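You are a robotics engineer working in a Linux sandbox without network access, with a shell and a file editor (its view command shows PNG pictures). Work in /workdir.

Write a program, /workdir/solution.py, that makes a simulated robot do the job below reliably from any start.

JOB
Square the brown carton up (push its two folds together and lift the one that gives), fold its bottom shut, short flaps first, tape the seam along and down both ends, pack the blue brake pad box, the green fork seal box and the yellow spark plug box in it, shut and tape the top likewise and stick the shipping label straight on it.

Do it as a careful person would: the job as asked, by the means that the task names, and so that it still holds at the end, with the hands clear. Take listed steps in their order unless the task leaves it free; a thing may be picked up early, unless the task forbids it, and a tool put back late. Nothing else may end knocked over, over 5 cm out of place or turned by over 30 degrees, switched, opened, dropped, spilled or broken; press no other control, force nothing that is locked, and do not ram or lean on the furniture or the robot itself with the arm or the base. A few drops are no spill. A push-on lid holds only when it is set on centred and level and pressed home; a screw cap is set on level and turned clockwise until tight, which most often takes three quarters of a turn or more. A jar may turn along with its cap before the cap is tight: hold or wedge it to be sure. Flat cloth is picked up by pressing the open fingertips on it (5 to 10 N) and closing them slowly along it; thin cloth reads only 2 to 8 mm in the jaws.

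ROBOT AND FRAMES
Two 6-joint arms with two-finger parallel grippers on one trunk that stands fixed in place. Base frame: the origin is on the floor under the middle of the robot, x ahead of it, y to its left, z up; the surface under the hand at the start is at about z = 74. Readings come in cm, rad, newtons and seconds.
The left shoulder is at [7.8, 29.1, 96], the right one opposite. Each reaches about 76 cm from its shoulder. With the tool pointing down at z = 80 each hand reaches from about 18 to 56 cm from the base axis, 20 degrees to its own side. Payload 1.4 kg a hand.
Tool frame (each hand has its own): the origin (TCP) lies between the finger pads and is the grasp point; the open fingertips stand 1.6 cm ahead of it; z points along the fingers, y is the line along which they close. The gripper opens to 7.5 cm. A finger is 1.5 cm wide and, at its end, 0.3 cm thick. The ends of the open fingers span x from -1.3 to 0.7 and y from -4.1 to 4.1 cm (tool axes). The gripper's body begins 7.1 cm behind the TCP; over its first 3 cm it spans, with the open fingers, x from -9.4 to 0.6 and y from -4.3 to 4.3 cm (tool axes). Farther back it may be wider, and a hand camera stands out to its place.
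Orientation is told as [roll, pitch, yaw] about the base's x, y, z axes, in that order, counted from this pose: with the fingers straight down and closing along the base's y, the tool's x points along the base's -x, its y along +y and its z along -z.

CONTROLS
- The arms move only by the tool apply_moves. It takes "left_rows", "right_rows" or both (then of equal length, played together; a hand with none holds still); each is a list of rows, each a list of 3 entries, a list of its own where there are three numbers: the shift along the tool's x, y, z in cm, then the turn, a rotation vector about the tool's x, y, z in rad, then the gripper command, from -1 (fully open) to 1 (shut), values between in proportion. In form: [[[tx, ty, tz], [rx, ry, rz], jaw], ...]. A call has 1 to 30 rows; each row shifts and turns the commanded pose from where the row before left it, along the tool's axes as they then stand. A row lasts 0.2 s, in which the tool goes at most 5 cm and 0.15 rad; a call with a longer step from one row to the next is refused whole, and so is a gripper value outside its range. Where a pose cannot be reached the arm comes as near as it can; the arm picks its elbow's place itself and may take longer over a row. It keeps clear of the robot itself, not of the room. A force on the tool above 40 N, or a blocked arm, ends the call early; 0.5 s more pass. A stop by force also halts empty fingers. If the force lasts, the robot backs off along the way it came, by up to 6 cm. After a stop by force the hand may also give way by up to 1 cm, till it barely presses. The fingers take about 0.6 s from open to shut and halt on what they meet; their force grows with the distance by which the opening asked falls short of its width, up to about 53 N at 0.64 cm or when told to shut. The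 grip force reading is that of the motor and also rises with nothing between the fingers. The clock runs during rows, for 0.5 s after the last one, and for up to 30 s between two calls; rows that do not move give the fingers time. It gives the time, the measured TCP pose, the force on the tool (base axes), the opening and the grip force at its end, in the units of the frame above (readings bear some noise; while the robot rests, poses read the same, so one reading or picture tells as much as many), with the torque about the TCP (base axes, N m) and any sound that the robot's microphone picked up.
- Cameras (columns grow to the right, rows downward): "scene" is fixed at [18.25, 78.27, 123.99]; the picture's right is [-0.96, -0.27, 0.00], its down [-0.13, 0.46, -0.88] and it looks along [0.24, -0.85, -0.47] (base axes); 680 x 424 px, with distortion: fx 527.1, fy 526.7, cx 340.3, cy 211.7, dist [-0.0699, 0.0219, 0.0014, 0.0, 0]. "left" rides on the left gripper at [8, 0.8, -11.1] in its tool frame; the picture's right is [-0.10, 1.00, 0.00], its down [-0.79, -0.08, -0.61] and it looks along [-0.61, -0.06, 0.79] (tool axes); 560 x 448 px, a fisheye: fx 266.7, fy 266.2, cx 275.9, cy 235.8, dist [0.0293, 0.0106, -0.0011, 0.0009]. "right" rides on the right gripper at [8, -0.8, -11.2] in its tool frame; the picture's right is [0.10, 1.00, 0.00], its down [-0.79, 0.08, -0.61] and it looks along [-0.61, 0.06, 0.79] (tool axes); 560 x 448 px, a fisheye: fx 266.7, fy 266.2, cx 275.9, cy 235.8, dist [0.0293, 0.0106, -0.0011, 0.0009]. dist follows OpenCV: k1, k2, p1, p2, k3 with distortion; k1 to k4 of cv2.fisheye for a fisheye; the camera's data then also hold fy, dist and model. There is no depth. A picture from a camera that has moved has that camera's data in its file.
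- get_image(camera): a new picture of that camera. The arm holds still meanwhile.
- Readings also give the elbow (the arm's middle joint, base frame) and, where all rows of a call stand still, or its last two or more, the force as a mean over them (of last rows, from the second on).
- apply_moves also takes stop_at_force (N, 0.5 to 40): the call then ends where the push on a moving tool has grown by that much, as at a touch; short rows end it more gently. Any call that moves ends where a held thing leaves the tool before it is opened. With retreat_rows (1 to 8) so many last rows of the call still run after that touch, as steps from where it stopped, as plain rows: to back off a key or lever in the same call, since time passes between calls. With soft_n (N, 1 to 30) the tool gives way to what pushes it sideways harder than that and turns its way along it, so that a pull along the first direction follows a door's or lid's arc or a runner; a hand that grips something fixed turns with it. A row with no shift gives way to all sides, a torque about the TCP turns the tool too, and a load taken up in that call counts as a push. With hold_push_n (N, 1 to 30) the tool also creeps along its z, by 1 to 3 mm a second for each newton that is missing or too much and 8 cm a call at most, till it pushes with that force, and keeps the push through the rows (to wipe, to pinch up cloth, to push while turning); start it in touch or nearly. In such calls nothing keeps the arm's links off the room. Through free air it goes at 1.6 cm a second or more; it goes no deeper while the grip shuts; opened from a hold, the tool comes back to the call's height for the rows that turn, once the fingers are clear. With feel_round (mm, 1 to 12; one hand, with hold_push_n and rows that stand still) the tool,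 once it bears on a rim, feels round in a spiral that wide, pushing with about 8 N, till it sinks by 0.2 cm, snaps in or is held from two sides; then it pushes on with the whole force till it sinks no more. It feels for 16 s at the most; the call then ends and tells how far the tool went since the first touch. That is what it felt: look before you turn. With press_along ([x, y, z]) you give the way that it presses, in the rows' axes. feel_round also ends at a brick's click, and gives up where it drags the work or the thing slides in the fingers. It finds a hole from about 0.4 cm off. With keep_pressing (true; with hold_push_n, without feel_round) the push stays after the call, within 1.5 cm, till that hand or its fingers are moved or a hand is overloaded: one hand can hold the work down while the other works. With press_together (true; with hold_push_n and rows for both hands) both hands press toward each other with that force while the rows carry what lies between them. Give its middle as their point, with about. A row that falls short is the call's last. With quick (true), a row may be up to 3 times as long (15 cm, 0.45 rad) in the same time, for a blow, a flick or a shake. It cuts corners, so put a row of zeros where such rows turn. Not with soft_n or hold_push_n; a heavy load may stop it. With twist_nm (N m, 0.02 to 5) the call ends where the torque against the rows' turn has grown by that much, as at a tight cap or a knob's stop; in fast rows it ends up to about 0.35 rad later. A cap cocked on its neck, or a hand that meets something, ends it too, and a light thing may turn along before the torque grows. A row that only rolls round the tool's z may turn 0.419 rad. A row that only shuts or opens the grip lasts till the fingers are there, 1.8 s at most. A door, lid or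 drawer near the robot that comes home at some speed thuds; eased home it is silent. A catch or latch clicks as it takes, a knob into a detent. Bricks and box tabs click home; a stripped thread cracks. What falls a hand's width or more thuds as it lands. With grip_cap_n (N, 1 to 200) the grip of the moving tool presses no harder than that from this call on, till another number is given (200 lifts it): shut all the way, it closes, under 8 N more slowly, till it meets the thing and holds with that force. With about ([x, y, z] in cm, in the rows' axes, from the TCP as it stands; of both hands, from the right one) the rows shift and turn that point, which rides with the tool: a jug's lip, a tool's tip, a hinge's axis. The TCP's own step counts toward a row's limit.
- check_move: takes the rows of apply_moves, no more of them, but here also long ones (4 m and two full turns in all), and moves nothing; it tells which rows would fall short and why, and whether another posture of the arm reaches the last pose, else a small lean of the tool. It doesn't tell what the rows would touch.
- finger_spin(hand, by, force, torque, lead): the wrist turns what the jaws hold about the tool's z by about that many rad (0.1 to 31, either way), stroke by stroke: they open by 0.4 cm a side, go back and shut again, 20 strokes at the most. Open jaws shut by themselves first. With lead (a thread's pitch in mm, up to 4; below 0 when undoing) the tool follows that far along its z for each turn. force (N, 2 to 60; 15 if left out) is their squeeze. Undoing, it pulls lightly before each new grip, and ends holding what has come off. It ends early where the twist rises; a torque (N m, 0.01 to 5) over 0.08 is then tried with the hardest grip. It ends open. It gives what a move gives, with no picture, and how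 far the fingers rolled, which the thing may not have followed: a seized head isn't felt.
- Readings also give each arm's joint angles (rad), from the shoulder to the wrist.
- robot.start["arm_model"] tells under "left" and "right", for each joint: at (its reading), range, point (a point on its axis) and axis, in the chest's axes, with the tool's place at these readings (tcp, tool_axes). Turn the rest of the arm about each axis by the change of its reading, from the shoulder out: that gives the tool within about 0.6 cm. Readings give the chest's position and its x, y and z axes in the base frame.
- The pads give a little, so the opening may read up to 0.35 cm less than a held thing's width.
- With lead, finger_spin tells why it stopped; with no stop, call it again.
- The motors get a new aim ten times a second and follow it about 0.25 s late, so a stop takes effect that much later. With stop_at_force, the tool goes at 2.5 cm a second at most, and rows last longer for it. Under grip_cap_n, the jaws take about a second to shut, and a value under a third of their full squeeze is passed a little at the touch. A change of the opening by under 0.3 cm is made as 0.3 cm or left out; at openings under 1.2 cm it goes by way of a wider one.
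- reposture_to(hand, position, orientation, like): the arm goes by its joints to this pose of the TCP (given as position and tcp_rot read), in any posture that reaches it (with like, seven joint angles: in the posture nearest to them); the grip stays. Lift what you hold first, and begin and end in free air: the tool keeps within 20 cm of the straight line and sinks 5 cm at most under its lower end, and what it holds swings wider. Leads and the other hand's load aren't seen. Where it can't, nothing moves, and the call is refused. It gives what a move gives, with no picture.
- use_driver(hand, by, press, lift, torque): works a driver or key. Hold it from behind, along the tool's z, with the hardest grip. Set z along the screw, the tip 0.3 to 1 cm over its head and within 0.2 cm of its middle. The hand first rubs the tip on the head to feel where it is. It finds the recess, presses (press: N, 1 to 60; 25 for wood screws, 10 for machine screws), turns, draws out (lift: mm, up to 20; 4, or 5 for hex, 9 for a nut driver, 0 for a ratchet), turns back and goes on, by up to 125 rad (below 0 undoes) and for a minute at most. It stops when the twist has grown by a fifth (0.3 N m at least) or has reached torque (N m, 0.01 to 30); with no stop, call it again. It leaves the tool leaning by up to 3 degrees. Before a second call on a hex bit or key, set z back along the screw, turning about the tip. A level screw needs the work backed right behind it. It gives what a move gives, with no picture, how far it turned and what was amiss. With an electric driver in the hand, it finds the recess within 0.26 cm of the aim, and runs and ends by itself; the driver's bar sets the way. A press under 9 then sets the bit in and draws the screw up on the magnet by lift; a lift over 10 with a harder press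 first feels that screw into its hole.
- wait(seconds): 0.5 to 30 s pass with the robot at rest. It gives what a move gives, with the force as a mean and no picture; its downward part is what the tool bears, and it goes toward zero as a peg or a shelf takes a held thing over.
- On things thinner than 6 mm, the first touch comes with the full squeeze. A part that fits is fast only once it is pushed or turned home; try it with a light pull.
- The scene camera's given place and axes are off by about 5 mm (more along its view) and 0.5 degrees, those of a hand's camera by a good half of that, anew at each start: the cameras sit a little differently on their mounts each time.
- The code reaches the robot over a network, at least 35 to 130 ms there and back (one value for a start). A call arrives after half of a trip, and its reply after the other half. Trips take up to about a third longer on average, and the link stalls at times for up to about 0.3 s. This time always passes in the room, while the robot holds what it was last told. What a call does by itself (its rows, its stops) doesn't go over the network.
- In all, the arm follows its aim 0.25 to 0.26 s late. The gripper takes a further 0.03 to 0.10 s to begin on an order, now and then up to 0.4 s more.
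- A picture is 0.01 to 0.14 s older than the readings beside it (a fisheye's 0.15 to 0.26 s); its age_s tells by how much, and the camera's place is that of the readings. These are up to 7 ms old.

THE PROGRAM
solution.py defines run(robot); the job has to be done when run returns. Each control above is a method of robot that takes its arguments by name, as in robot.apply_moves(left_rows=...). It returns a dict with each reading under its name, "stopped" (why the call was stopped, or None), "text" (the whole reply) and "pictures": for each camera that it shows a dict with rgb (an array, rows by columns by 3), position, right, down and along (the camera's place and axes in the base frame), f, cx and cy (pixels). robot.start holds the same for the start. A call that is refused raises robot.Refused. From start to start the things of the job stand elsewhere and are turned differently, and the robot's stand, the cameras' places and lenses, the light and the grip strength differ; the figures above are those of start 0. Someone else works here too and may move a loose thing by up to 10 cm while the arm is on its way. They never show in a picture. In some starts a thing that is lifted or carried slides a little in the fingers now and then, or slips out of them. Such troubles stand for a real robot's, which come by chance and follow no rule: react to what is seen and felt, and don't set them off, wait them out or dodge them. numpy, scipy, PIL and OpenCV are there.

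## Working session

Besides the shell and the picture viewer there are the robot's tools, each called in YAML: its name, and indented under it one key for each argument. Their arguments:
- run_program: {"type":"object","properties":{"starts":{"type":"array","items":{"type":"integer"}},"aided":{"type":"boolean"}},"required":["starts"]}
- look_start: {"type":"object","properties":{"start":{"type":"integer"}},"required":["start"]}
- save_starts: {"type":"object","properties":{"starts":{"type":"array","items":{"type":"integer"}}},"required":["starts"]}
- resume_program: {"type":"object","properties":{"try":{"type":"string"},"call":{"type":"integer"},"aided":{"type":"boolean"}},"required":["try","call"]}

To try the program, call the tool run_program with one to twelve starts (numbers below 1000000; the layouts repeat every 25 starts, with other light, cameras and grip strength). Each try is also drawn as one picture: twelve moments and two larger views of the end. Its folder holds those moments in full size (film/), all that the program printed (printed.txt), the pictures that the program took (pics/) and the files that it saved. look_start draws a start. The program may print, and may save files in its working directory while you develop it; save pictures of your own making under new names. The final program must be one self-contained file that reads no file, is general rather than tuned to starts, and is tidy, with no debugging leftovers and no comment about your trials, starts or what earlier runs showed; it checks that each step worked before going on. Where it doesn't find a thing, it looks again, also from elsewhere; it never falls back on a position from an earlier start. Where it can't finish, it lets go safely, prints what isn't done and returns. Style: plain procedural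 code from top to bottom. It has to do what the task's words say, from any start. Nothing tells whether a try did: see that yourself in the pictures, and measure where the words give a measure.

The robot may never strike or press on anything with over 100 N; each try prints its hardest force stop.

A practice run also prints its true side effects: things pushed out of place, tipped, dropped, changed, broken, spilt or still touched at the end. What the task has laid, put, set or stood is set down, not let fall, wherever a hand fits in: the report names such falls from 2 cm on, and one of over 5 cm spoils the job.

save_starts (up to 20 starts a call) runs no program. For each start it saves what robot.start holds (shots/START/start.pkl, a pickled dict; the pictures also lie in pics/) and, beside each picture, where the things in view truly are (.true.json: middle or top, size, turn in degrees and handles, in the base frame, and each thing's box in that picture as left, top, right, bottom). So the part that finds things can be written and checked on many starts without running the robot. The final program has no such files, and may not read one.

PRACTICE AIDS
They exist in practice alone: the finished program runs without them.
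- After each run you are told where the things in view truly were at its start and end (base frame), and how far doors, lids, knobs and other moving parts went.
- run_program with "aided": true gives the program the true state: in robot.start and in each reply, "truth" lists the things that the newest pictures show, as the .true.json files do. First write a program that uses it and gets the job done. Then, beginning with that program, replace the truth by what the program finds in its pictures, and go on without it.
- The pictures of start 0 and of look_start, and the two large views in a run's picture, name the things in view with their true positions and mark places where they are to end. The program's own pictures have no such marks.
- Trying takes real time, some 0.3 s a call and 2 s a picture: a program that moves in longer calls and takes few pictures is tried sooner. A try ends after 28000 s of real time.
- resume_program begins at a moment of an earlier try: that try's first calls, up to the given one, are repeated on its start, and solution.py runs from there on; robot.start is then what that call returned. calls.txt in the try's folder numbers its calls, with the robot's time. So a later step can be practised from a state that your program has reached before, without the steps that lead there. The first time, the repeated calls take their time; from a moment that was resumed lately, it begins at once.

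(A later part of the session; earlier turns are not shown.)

View /tmp/ver_0.png

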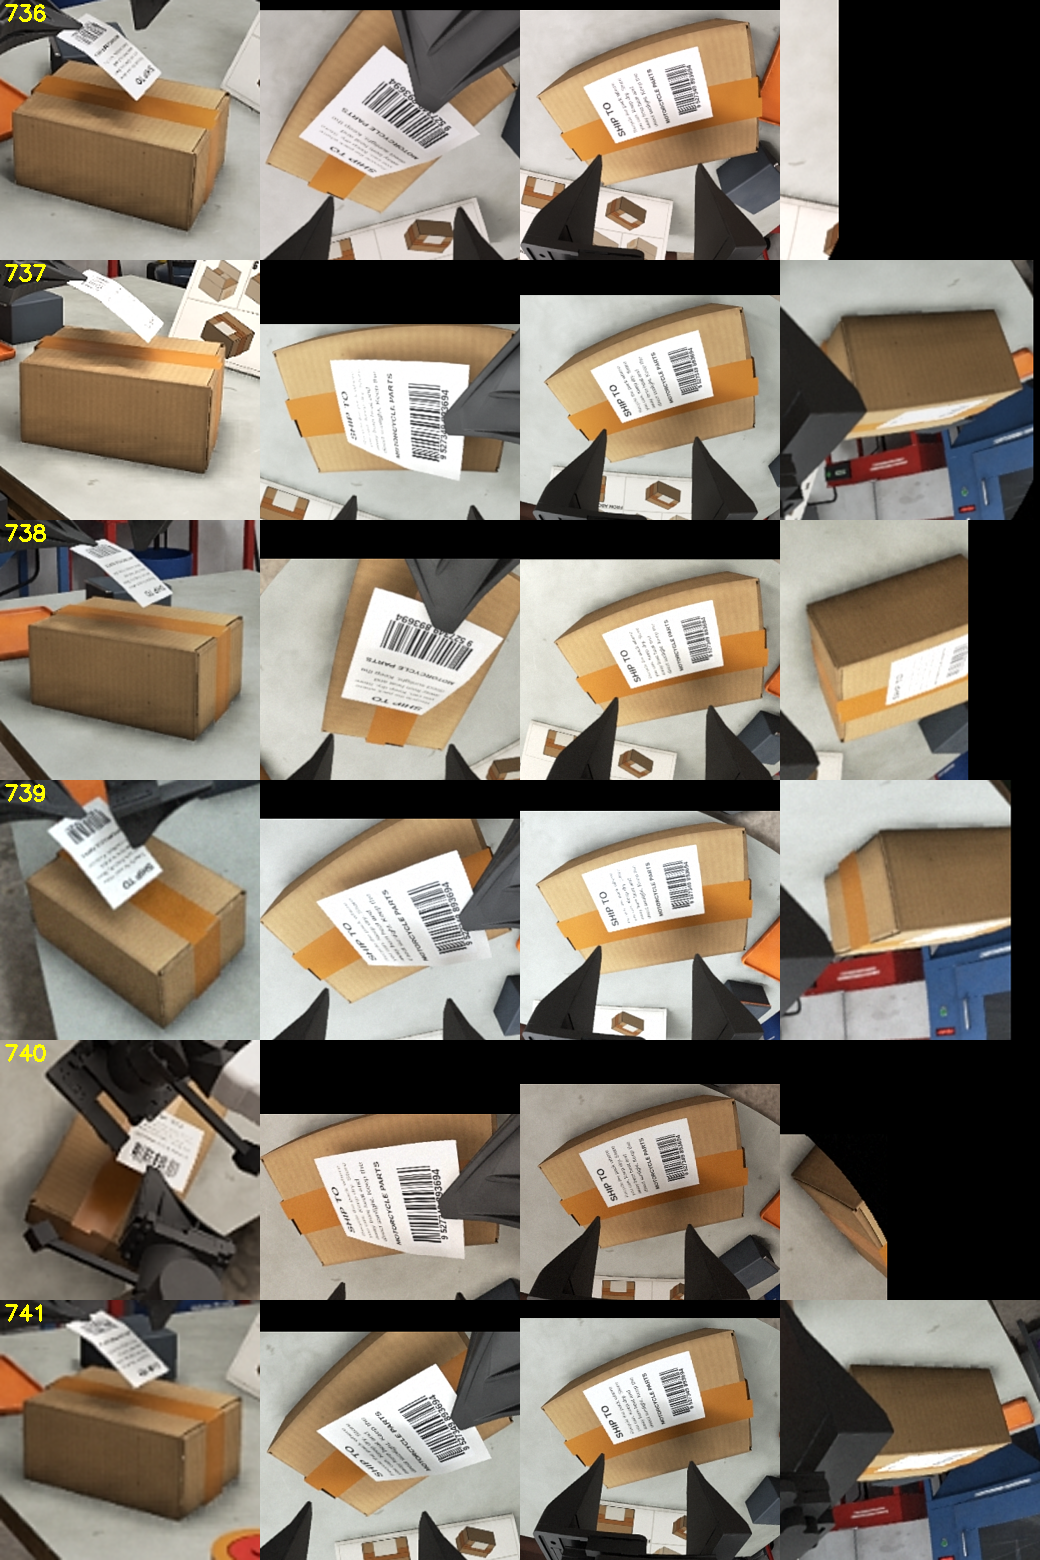

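View /tmp/ver_1.png

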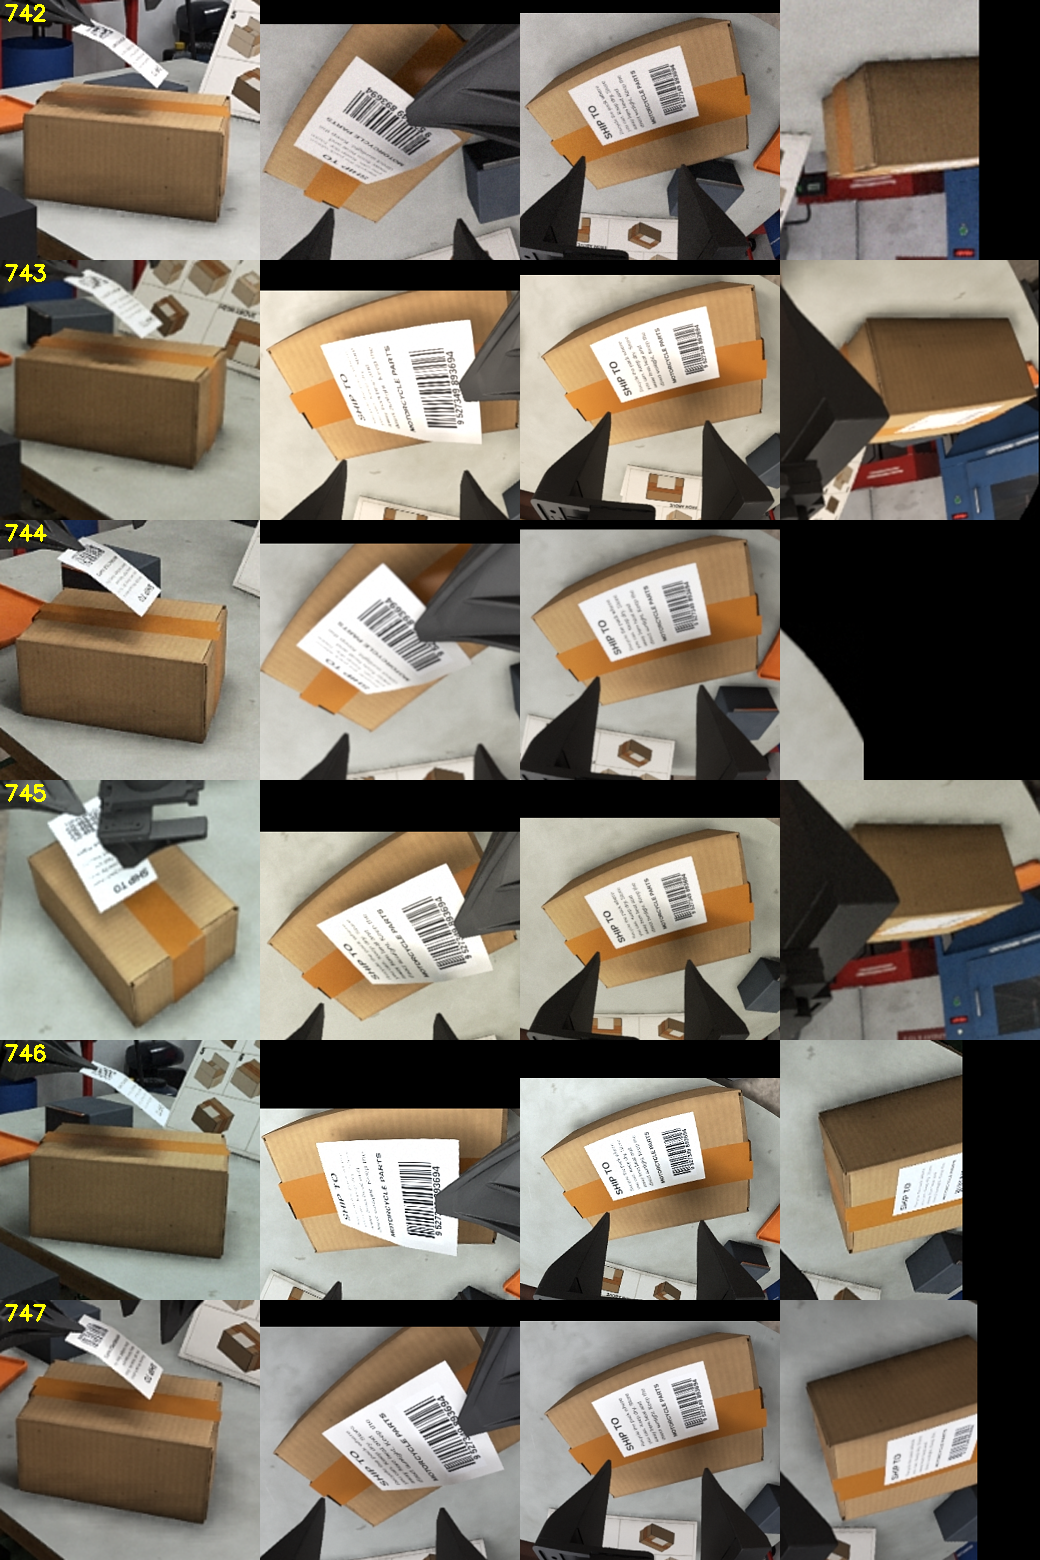

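View /tmp/ver_2.png

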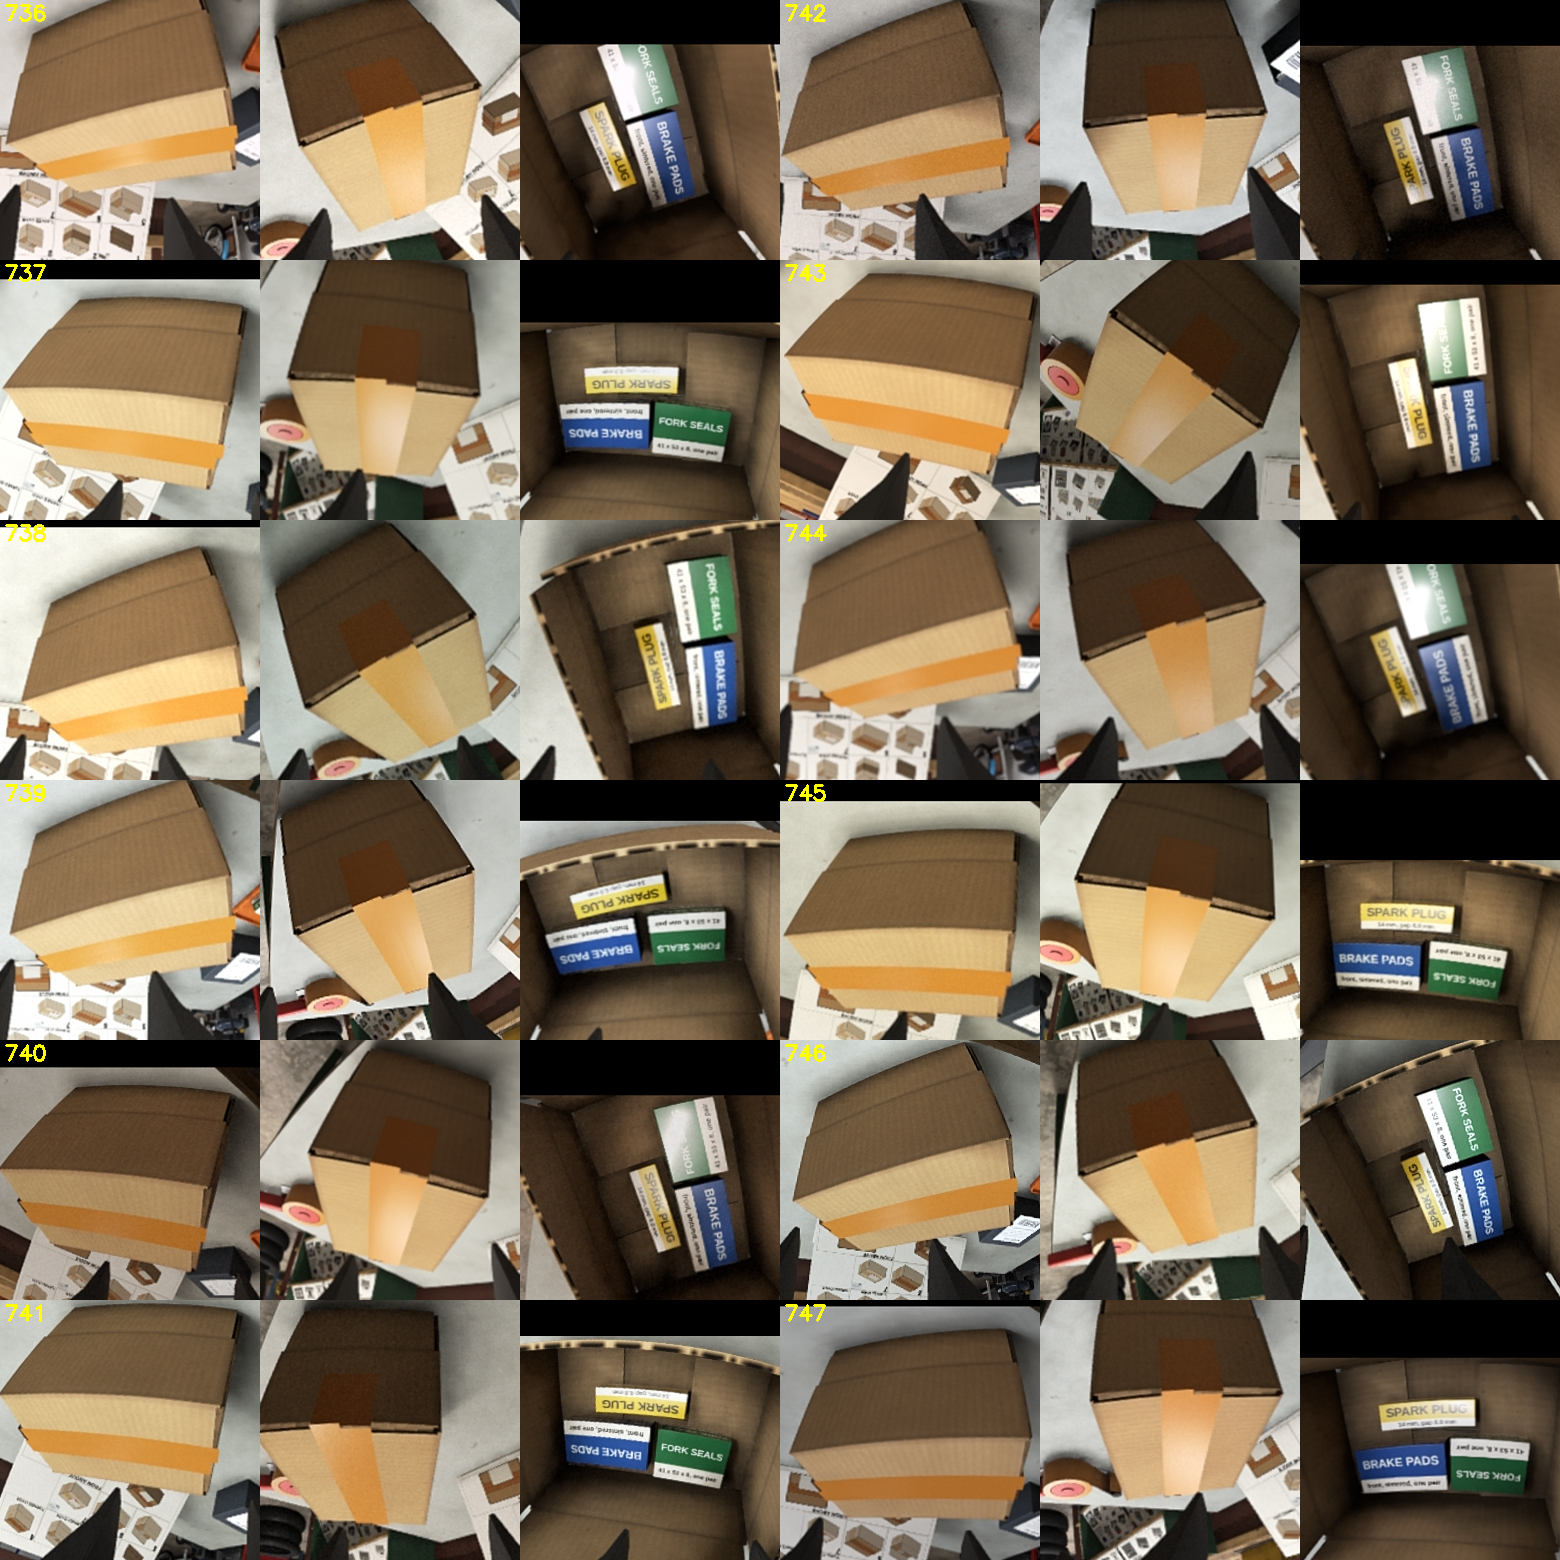

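```bash
cd /workdir && ls runs/161_start746 | head -20; head -c 1500 runs/161_start746/calls.txt; echo; for d in runs/161_start*; do echo -n "$d calls="; wc -l < $d/calls.txt; done; grep -il -E "thud|slip|left the|leaves|blocked" runs/161_start*/*.txt; cat ver2.py
```

```text
calls.txt
film
film.png
pics
printed.txt
solution.py
1 3.7 s apply_moves
2 4.4 s reposture_to
3 5.2 s reposture_to
4 5.2 s get_image
5 8.9 s apply_moves
6 10.1 s apply_moves
7 10.1 s get_image
8 13.6 s apply_moves
9 14.7 s apply_moves
10 14.8 s get_image
11 18.2 s apply_moves
12 19.4 s apply_moves
13 19.5 s get_image
14 22.5 s apply_moves
15 23.6 s apply_moves
16 23.7 s get_image
17 28.3 s apply_moves
18 29.4 s apply_moves
19 29.5 s get_image
20 32.7 s apply_moves
21 33.9 s apply_moves
22 33.9 s get_image
23 40.5 s apply_moves
24 41.7 s apply_moves
25 41.7 s get_image
26 44.4 s apply_moves
27 45.5 s apply_moves
28 45.5 s get_image
29 48.4 s apply_moves
30 49.5 s apply_moves
31 49.6 s get_image
32 52.6 s apply_moves
33 53.7 s apply_moves
34 53.8 s get_image
35 58.2 s apply_moves
36 62.9 s apply_moves
37 64.1 s apply_moves
38 64.1 s get_image
39 66.9 s apply_moves
40 68.1 s apply_moves
41 68.1 s get_image
42 74.3 s apply_moves
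43 75.5 s apply_moves
44 75.6 s get_image
45 79.0 s apply_moves
46 80.1 s apply_moves
47 80.2 s get_image
48 86.0 s apply_moves
49 87.2 s apply_moves
50 87.2 s get_image
51 93.8 s apply_moves
52 94.6 s apply_moves
53 95.7 s apply_moves
54 95.8 s get_image
55 98.6 s apply_moves
56 99.7 s apply_moves
57 99.8 s get_image
58 106.2 s apply_moves
59 107.4 s apply_moves
60 107.4 s get_image
61 110.6 s apply_moves
62 111.8 s apply_moves
63 111.8 s get_image
64 118.5 s apply_moves
65 119.2 s apply_moves
66 120.4 s apply_moves
67 120.4 s get_image
68 125.0 s apply_moves
69 130.6 s apply_moves
70 131.4 s apply_moves
7
runs/161_start736 calls=1075
runs/161_start737 calls=1113
runs/161_start738 calls=1196
runs/161_start739 calls=1120
runs/161_start740 calls=1153
runs/161_start741 calls=1094
runs/161_start742 calls=1222
runs/161_start743 calls=1090
runs/161_start744 calls=1115
runs/161_start745 calls=1095
runs/161_start746 calls=1247
runs/161_start747 calls=1102
import sys, glob, json, os, numpy as np, cv2
from ver import proj, crop
run = sys.argv[1]; dirs = sorted(glob.glob(f'runs/{run}_*')); rows = []
for d in dirs:
    pics = sorted(glob.glob(d + '/pics/*.png'), key=lambda p: int(os.path.basename(p).split('_')[0]))
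    P = np.array([46, -22.5, 80.])
    sc = [p for p in pics if 'scene' in p]
    i = pics.index(sc[-1])
    after = [p for p in pics[i + 3:] if 'right' in p]
    tiles = [crop(sc[-1], P, 16, 260), crop(pics[i + 2], P + (0, 0, 3), 14, 260), crop(after[0], P + (0, 0, 4), 15, 260)]
    side = [p for p in after[1:] if json.load(open(p[:-4] + '.json'))['position'][1] < -50 and (proj(p[:-4] + '.json', P) or (0,))[0] > 40]
    p = (side or after)[-1 if not side else 0]
    try: tiles.append(crop(p, P, 18, 260))
    except Exception: tiles.append(np.zeros((260, 260, 3), np.uint8))
    row = np.hstack(tiles); cv2.putText(row, d[-3:], (4, 20), 0, 0.7, (0, 255, 255), 2); rows.append(row)
while len(rows) % 6: rows.append(np.zeros_like(rows[0]))
for k in range(0, len(rows), 6):
    cv2.imwrite(f'/tmp/ver_{k // 6}.png', np.vstack(rows[k:k + 6]))
```

```bash
cd /workdir && sed -n 1,60p solution.py; grep -n -i -E "open\(|imwrite|pickle|truth|start [0-9]|trial|debug|TODO|np\.save|np\.load" solution.py; tail -90 solution.py
```

```text
"""Square up a carton, fold and tape its bottom, pack three boxes in it, fold and tape its top, and label it.

The arms are soft and their readings are off, so the program first calibrates arms and cameras on the flat carton, and aims each joint
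past its friction and load. Things are found by fitting block models to the pictures. Each step chooses its hand poses by a search
for room, checks its result by sight, touch or sound, and begins afresh where it has gone wrong. JOB, at the end, lists the steps.
"""
import contextlib
import functools
import itertools
import math
import re

import cv2
import numpy as np
from scipy.spatial.distance import cdist
from scipy.spatial.transform import Rotation

HANDS = ("left", "right")
EX, EY, EZ = np.eye(3)
DOWN = np.diag([-1.0, 1.0, -1.0])
rad, deg, norm = math.radians, math.degrees, np.linalg.norm


class Trouble(Exception):
    """A step cannot be done."""


class NoRoom(Trouble):
    """No way was found to place the hands for a step."""


# ---------------------------------------------------------------- geometry
# Lengths are in cm, angles in degrees (joints: radians). A pose is (point, axes);
# a block is (middle, axes, half sizes).

def vec(*a):
    return np.array(a, float)


def unit(v):
    return np.asarray(v, float) / norm(v, axis=-1, keepdims=True)


def sin(degrees):
    return math.sin(rad(degrees))


def cos(degrees):
    return math.cos(rad(degrees))


def turn(w):
    """Rotation by a rotation vector in degrees."""
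    return cv2.Rodrigues(np.radians(np.asarray(w, float)))[0]


def rot(axis, degrees):
    return turn(unit(axis) * degrees)


442:        todo = [h for h in hands if norm(pose(h)[0] - S.aim[h][0]) > tol or norm(turn_of(pose(h)[1].T @ S.aim[h][1])) > 6 * tol]
443:        if not todo:
445:        for h in todo:
450:        stay(*todo, n=2)
1604:def carry_open(end):
    for along in (4, 1, -1, -3, -4.8, 2.5, 4.8):
        move(v=1, right=pose_at(along, 1.5))
        move(n=9, right=pose_at(along), push=dict(right=bearable("right", pose_at(along), -8 * EZ)), lenient=2)
        if along == 1:
            stay("right", n=5, push=dict(right=bearable("right", pose_at(along), -14 * EZ)), lenient=2)
            stay("left", gap=dict(left=1.2))
            move(v=0.3, left=laying(0.7, 5, askew))
            lift_left()
        move(v=0.7, n=3, right=pose_at(along, 1.5), push=dict(right=np.zeros(3)))
    move(v=2, right=pose_at(along, 6))


def check_label():
    middle, axes = label_place()
    cam = watch("right", corners(*carried(label_place(), SHEET)), 8, 18)
    x, share = refine([cam], [whiteness(cam)], SHEET, vec(*middle[:2], heading(axes[:, 0])), middle[2], (25, 15, 8, 5, 3, 3), 0.5)
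    if share < 0.5 or abs(wrap(x[2] - heading(axes[:, 0]))) > 6:
        raise Trouble("the label is not seen to lie straight on the top")


# ---------------------------------------------------------------- the job

def get_ready():
    """Calibrate, find the things, choose places for the carton, and set the gun down out of its way."""
    flat = S.spot["flat"] = calibrate()
    x, y = flat[:2]
    S.spot["corner"] = vec(x - 15, y - 63, 0)
    note_carton(lying(*flat, 2), (2, STRAIGHT, STRAIGHT))
    S.room["table"] = [block((x - 20, 120), (-130, 80), (60, TABLE))]
    S.room["leaflet"] = [block((x + 23, 120), (y - 35, y + 30), (TABLE, TABLE + 24))]
    S.room["unseen"] = [block((x - 20, 120), (-130, 80), (TABLE, TABLE + 8))]
    attempt(seek_tray, x - 2, y + 30)
    attempt(seek_label)
    attempt(seek_gun, x + 3, y - 39)
    del S.room["unseen"]
    room = fold_room(upright(*flat, TABLE))
    if room < FOLD_ROOM:
        flat = S.spot["flat"] = flat - (0, FOLD_ROOM + 2 - room, 0)
    S.spot["work"], S.spot["turning"] = free_place(max(46, x - 5), -23, 125, 18), free_place(max(44, x - 7), -18, 92, 25)
    S.spot["rest"] = gun_rest(flat)
    attempt(move_gun, S.spot["rest"], tries=6)


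def turn_upright():
    attempt(tip_over, 0, tries=6)
    stand_up()


def label_carton():
    attempt(stick_label)
    check_label()


def tidy_up():
    """Set down a box that is still held, put the gun back and draw the hands clear."""
    for hand in HANDS:
        if S.thing[hand] in BOXES:
            attempt(hand_on, hand, S.thing[hand])
    if "home" in S.spot:
        travel("left", PARK["left"])
        attempt(move_gun, S.spot["home"], tries=6)
    for hand in HANDS:
        attempt(travel, hand, PARK[hand])


JOB = [("find the things", get_ready),
       ("square the carton up", lambda: attempt(square_up, tries=6)),
       ("stand it on its top", stand_up),
       ("fold its bottom shut", lambda: fold_flaps(152)),
       ("tape its bottom", lambda: attempt(tape, 5.8, tries=6)),
       ("turn it upright", turn_upright),
       *((f"pack the {name} box", functools.partial(attempt, pack, name, tries=9)) for name in BOXES),
       ("fold its top shut", lambda: fold_flaps(148)),
       ("tape its top", lambda: attempt(tape, 4.9, tries=6)),
       ("stick the label on", label_carton)]


def run(robot):
    begin(robot)
    for k, (_, step) in enumerate(JOB):
        try:
            step()
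        except (Trouble, robot.Refused) as trouble:
            print(f"Stopped, as {trouble}. Not done:", ", ".join(what for what, _ in JOB[k:]))
            let_go()
            break
    try:
        tidy_up()
    except (Trouble, robot.Refused) as trouble:
        print(f"Stopped, as {trouble}. Not done: put the tape gun back and draw the hands clear")
```

```bash
cd /workdir && cat seq.py; for d in runs/161_start*; do echo -n "$d "; tail -1 $d/calls.txt | tr '\n' ' '; echo " pics=$(ls $d/pics/*.png | wc -l)  extra: $(awk '{$1="";$2="";$3="";$4=""; print}' $d/calls.txt | sort | uniq -c | tr -s ' ' | tr '\n' ';')"; done; ls runs/161_start746/pics | head -8; ls runs/161_start746/film
```

```text
"""seq.py DIR from to [cams] : contact sheet of a try's pictures."""
import sys, glob, os, json, numpy as np, cv2
d, a, b = sys.argv[1], int(sys.argv[2]), int(sys.argv[3]); cams = sys.argv[4].split(',') if len(sys.argv) > 4 else ['scene', 'left', 'right']
num = lambda p: int(os.path.basename(p).split('_')[0])
pics = [p for p in sorted(glob.glob(f'runs/{d}/pics/*.png'), key=num) if a <= num(p) <= b and any(c in os.path.basename(p) for c in cams)]
W = int(os.environ.get('W', 390)); C = int(os.environ.get('C', 4)); T = []
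for p in pics:
    im = cv2.resize(cv2.imread(p), (W, W * 4 // 5), interpolation=cv2.INTER_AREA); cv2.putText(im, os.path.basename(p)[:-4], (4, 18), 0, 0.6, (0, 255, 255), 2); T.append(im)
while len(T) % C: T.append(np.zeros_like(T[0]))
cv2.imwrite('/tmp/seq.png', np.vstack([np.hstack(T[i:i + C]) for i in range(0, len(T), C)])); print(len(pics))
runs/161_start736 1075 2105.2 s apply_moves  pics=253  extra:  1075 ;
runs/161_start737 1113 2197.9 s apply_moves  pics=249  extra:  1113 ;
runs/161_start738 1196 2255.9 s apply_moves  pics=285  extra:  1196 ;
runs/161_start739 1120 2183.2 s apply_moves  pics=250  extra:  1120 ;
runs/161_start740 1153 2280.8 s apply_moves  pics=253  extra:  1153 ;
runs/161_start741 1094 2108.5 s apply_moves  pics=249  extra:  1094 ;
runs/161_start742 1222 2369.4 s apply_moves  pics=265  extra:  1222 ;
runs/161_start743 1090 2050.1 s apply_moves  pics=256  extra:  1090 ;
runs/161_start744 1115 2135.7 s apply_moves  pics=256  extra:  1115 ;
runs/161_start745 1095 2117.6 s apply_moves  pics=249  extra:  1095 ;
runs/161_start746 1247 2386.7 s apply_moves  pics=273  extra:  1247 ;
runs/161_start747 1102 2164.9 s apply_moves  pics=249  extra:  1102 ;
000_left.json
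000_left.png
000_right.json
000_right.png
000_scene.json
000_scene.png
005_scene.json
005_scene.png
00_0s.png
01_231s.png
02_578s.png
03_905s.png
04_1030s.png
05_1234s.png
06_1678s.png
07_1824s.png
08_1931s.png
09_2008s.png
10_2148s.png
11_2387s.png
```

View /workdir/runs/161_start742/film.png

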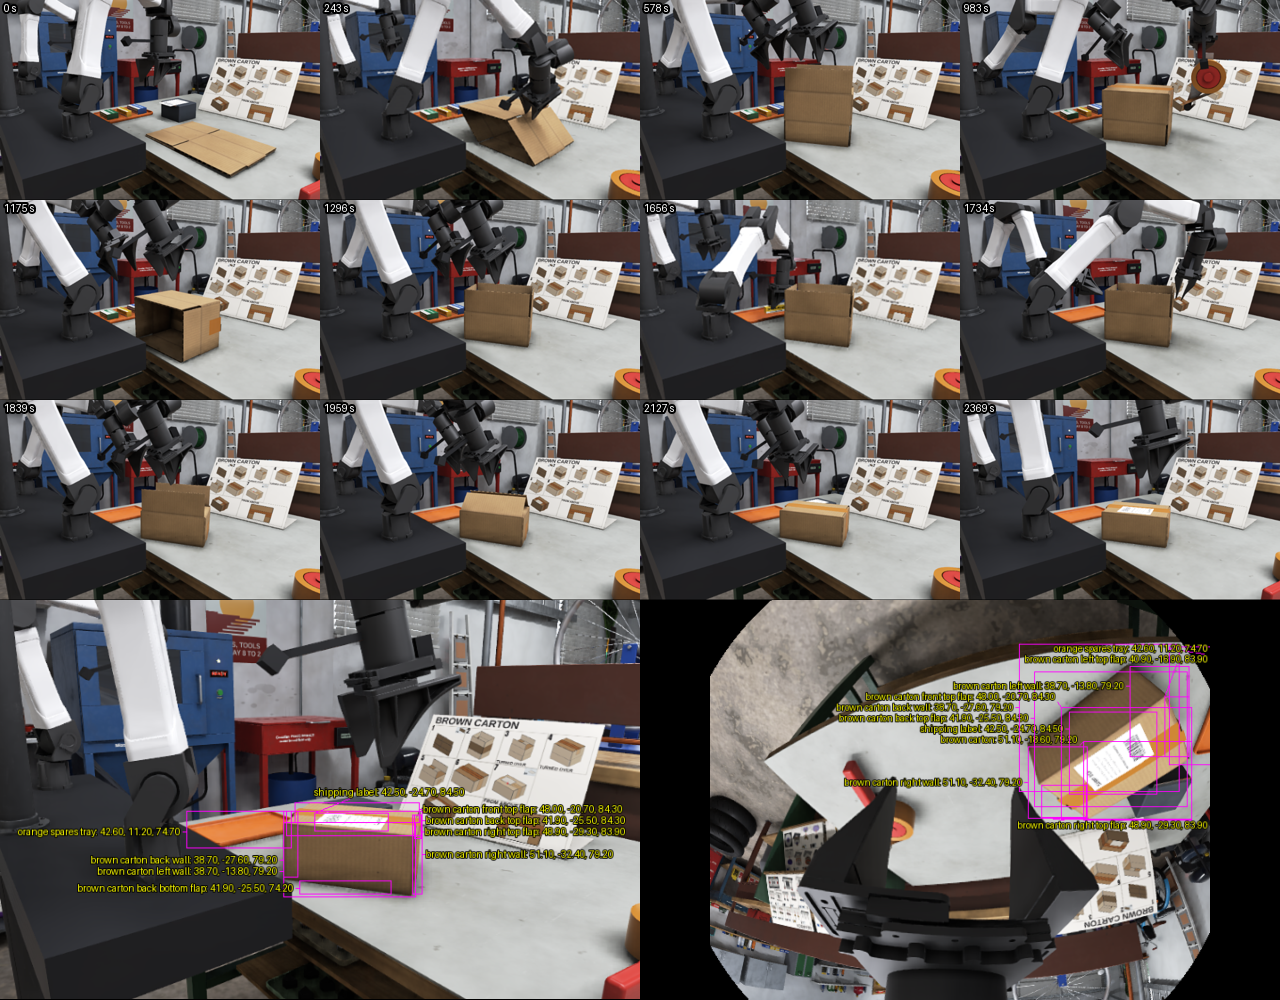

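```bash
cd /workdir && python3 - <<'E'
import glob,os,json,numpy as np
for d in sorted(glob.glob('runs/161_start*')):
    num=lambda p:int(os.path.basename(p).split('_')[0])
    pics=sorted(glob.glob(d+'/pics/*.png'),key=num)
    s='';last=None
    for p in pics:
        c=os.path.basename(p).split('_')[1][0]
        n=num(p)
        if last is not None and n-last>24: s+=f' |{last}-{n}| '
        s+=c; last=n
    print(d[-3:],s)
E
```

```text
736 slrsllllllllllrrrrrrrrrrlllrrrrslrslr |145-182| slrslrslrslrslrslrslrslrslrslrslrslrslrslrslrslrslrslrslrslrslrslrslrrrslrrslrrslrslrslrslrslrslrslrslrslrslrslrslrslrslrlrrslrrslrlrslrrrrslrrslrlrslrrslrslrslrslrslrslrslrslrslrslrslrslrslrrrslrrslrrslrslrlrslr |1058-1093| rrrr
737 slrsllllllllllrrrrrrrrrrlllrrrrslrslr |144-177| slrslrslrslrslrslrslrslrslrslrslrslrslrslrslrslrslrslrslrslrslrslrslrrrslrrslrr |494-520| slrslrslrslrslrslrslrslrslrslrslrslrslrslrllrslrrslrlr |724-752| rslrrslrllrslrrslrslrslrslrslrslrslrslrslrslrslrslrslrrrslrrslrrslrslrlrslr |1093-1132| rrrr
738 slrsllllllllllrrrrrrrrrrlllrrrrslrslr |148-181| slrslrslrslrslrslrslrslrslrslrslrslrslrslrslrslrslrslrslrslrslrslrslrslrslrslrslrslrslrslrslrslrslrrrslrrslrrslrslrslrslrslrslrslrslrslrslrslrslrslrlllrslrrslrlrrrslrrrslrlrrslrlrslrrrslrslrslrslrslrslrslrslrslrslrslrslrslrrrslrrslrrslrslrlrslr |1176-1215| rrrr
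739 slrsllllllllllrrrrrrrrrrlllrrrrslrslr |142-175| slrslrslrslrslrslrslrslrslrslrslrslrslrslrslrslrslrslrslrslrslrslrslrrrslrrslrrslrslrslrslrslrslrslrslrslrslrslrslrslrslrlll |656-683| rslrrslrlr |730-758| rslrrslrllrslrrslrslrslrslrslrslrslrslrslrslrslrslrslrrrslrrslrr |1048-1073| slrslrlrslr |1102-1142| rrrr
740 slrsllllllllllrrrrrrrrrrlllrrrrslrslr |143-179| slrslrslrslrslrslrslrslr |246-271| slrslrslrslrslrslrslrslrslrslrslrslrslrslrslrrrslrrslrr |512-537| slrslrslrslrslrslrslrslrslrslrslrslrslrllrslrlrrslrrslrlrrslrrrslrllrslrrslrslrslrslrslrslrslrslrslrslrslrslrslrrrslrrslrrslrslrlrslr |1139-1176| rrrr
741 slrsllllllllllrrrrrrrrrrlllrrrrslrslr |140-172| slrslrslrslrslrslrslrslrslrslrslrslrslrslrslrslrslrslrslrslrslrslrslrrrslrrslrr |480-505| slrslrslrslrslrslrslrslrslrslrslrslrslrslrllrslrrslrlr |702-730| rslrrslrlr |779-806| rslrrslrslrslrslrslrslrslrslrslrslrslrslrslrrrslrrslrrslrslrlrslr |1072-1112| rrrr
742 slrsllllllllllrrrrrrrrrrlllrrrrslrslr |141-179| slrslrslrslrslrslrslr |236-261| slrslrslrslrslrslrslrslrslrslrslrslrslrslrslrrrslrrslrr |502-529| slrrrslrrslrrslrslrslrslrslrslrslrslrslrslrslrslrslrslrllll |741-767| rslrrslrlrrslrrslrlr |881-906| rslrrslrslrslrslrslrslrslrslrslrslrslrslrslrrrslrrslrrslrslrlslrlrslr |1207-1245| rrrr
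743 slrsllllllllllrrrrrrrrrrlllrrrrslrslrslrslr |164-198| slrslrslrslrslrslrslrslr |260-285| slrslrslrslrslrslrslrslrslrslrslrslrslrslrslrrrslrrslrrslrslrslrslrslrslrslrslrslrslrslrslrslrslrllrslrrslrlrrslrrrslrllrslrrslrslrslrslrslrslrslrslrslrslrslrslrslrrrslrrslrrslrslrlrslr |1072-1110| rrrr
744 slrsllllllllllrrrrrrrrrrlllrrrrslrslr |143-176| slrslrslrslrslrslrslrslr |236-261| slrslrslrslrslrslrslrslrslrslrslrslrslrslrslrrrslrrslrr |487-512| slrslrslrslrslrslrslrslrslrslrslrslrslrslrlrslrlrrslrrslrll |731-756| rslrrslrlrrslrrslrslrslrslrslrslrslrslrslrslrslrslrslrrrslrrslrrslrslrlrslr |1087-1123| rrrrrr
745 slrsllllllllllrrrrrrrrrrlllrrrrslrslr |141-177| slrslrslrslrslrslrslrslrslrslrslrslrslrslrslrslrslrslrslrslrslrslrslrrrslrrslrrslrslrslrslrslrslrslrslrslrslrslrslrslrslrlrrslrrslrllrslrrslrllrslrrslrslrslrslrslrslrslrslrslrslrslrslrslrrrslrrslrrslrslrlrslr |1083-1118| rrrr
746 slrsllllllllllrrrrrrrrrrlllrrrrslrslr |141-176| slrslrslrslrslrslrslrslrslrslrslrslrslrslrslrslrslrslrslrslrslrslrslrrrslrrslrrslrslrslrslrslrslrslrslrslrslrslrslrslrslrllrrslrrslrlll |729-756| rslrllrslrrslrllslrlrrslrlrslrlrslrrrslrslrslrslrslrslrslrslrslrslrslrslrslrrrslrrslrrslrslrlrslr |1228-1266| rrrr
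747 slrsllllllllllrrrrrrrrrrlllrrrrslrslr |147-178| slrslrslrslrslrslrslrslrslrslrslrslrslrslrslrslrslrslrslrslrslrslrslrrrslrrslrr |500-525| slrslrslrslrslrslrslrslrslrslrslrslrslrslrlr |655-682| rslrrslrlr |723-752| rslrrslrlrrslrrslrslrslrslrslrslrslrslrslrslrslrslrslrrrslrrslrrslrslrlrslr |1087-1122| rrrr
```

```bash
cd /workdir && W=260 C=7 python3 seq.py 161_start738 180 500 scene && cp /tmp/seq.png /tmp/s738.png; W=260 C=7 python3 seq.py 161_start742 430 640 scene,right && cp /tmp/seq.png /tmp/s742.png;  W=260 C=7 python3 seq.py 161_start746 640 960 left,right && cp /tmp/seq.png /tmp/s746.png
```

```text
31
32
40
```

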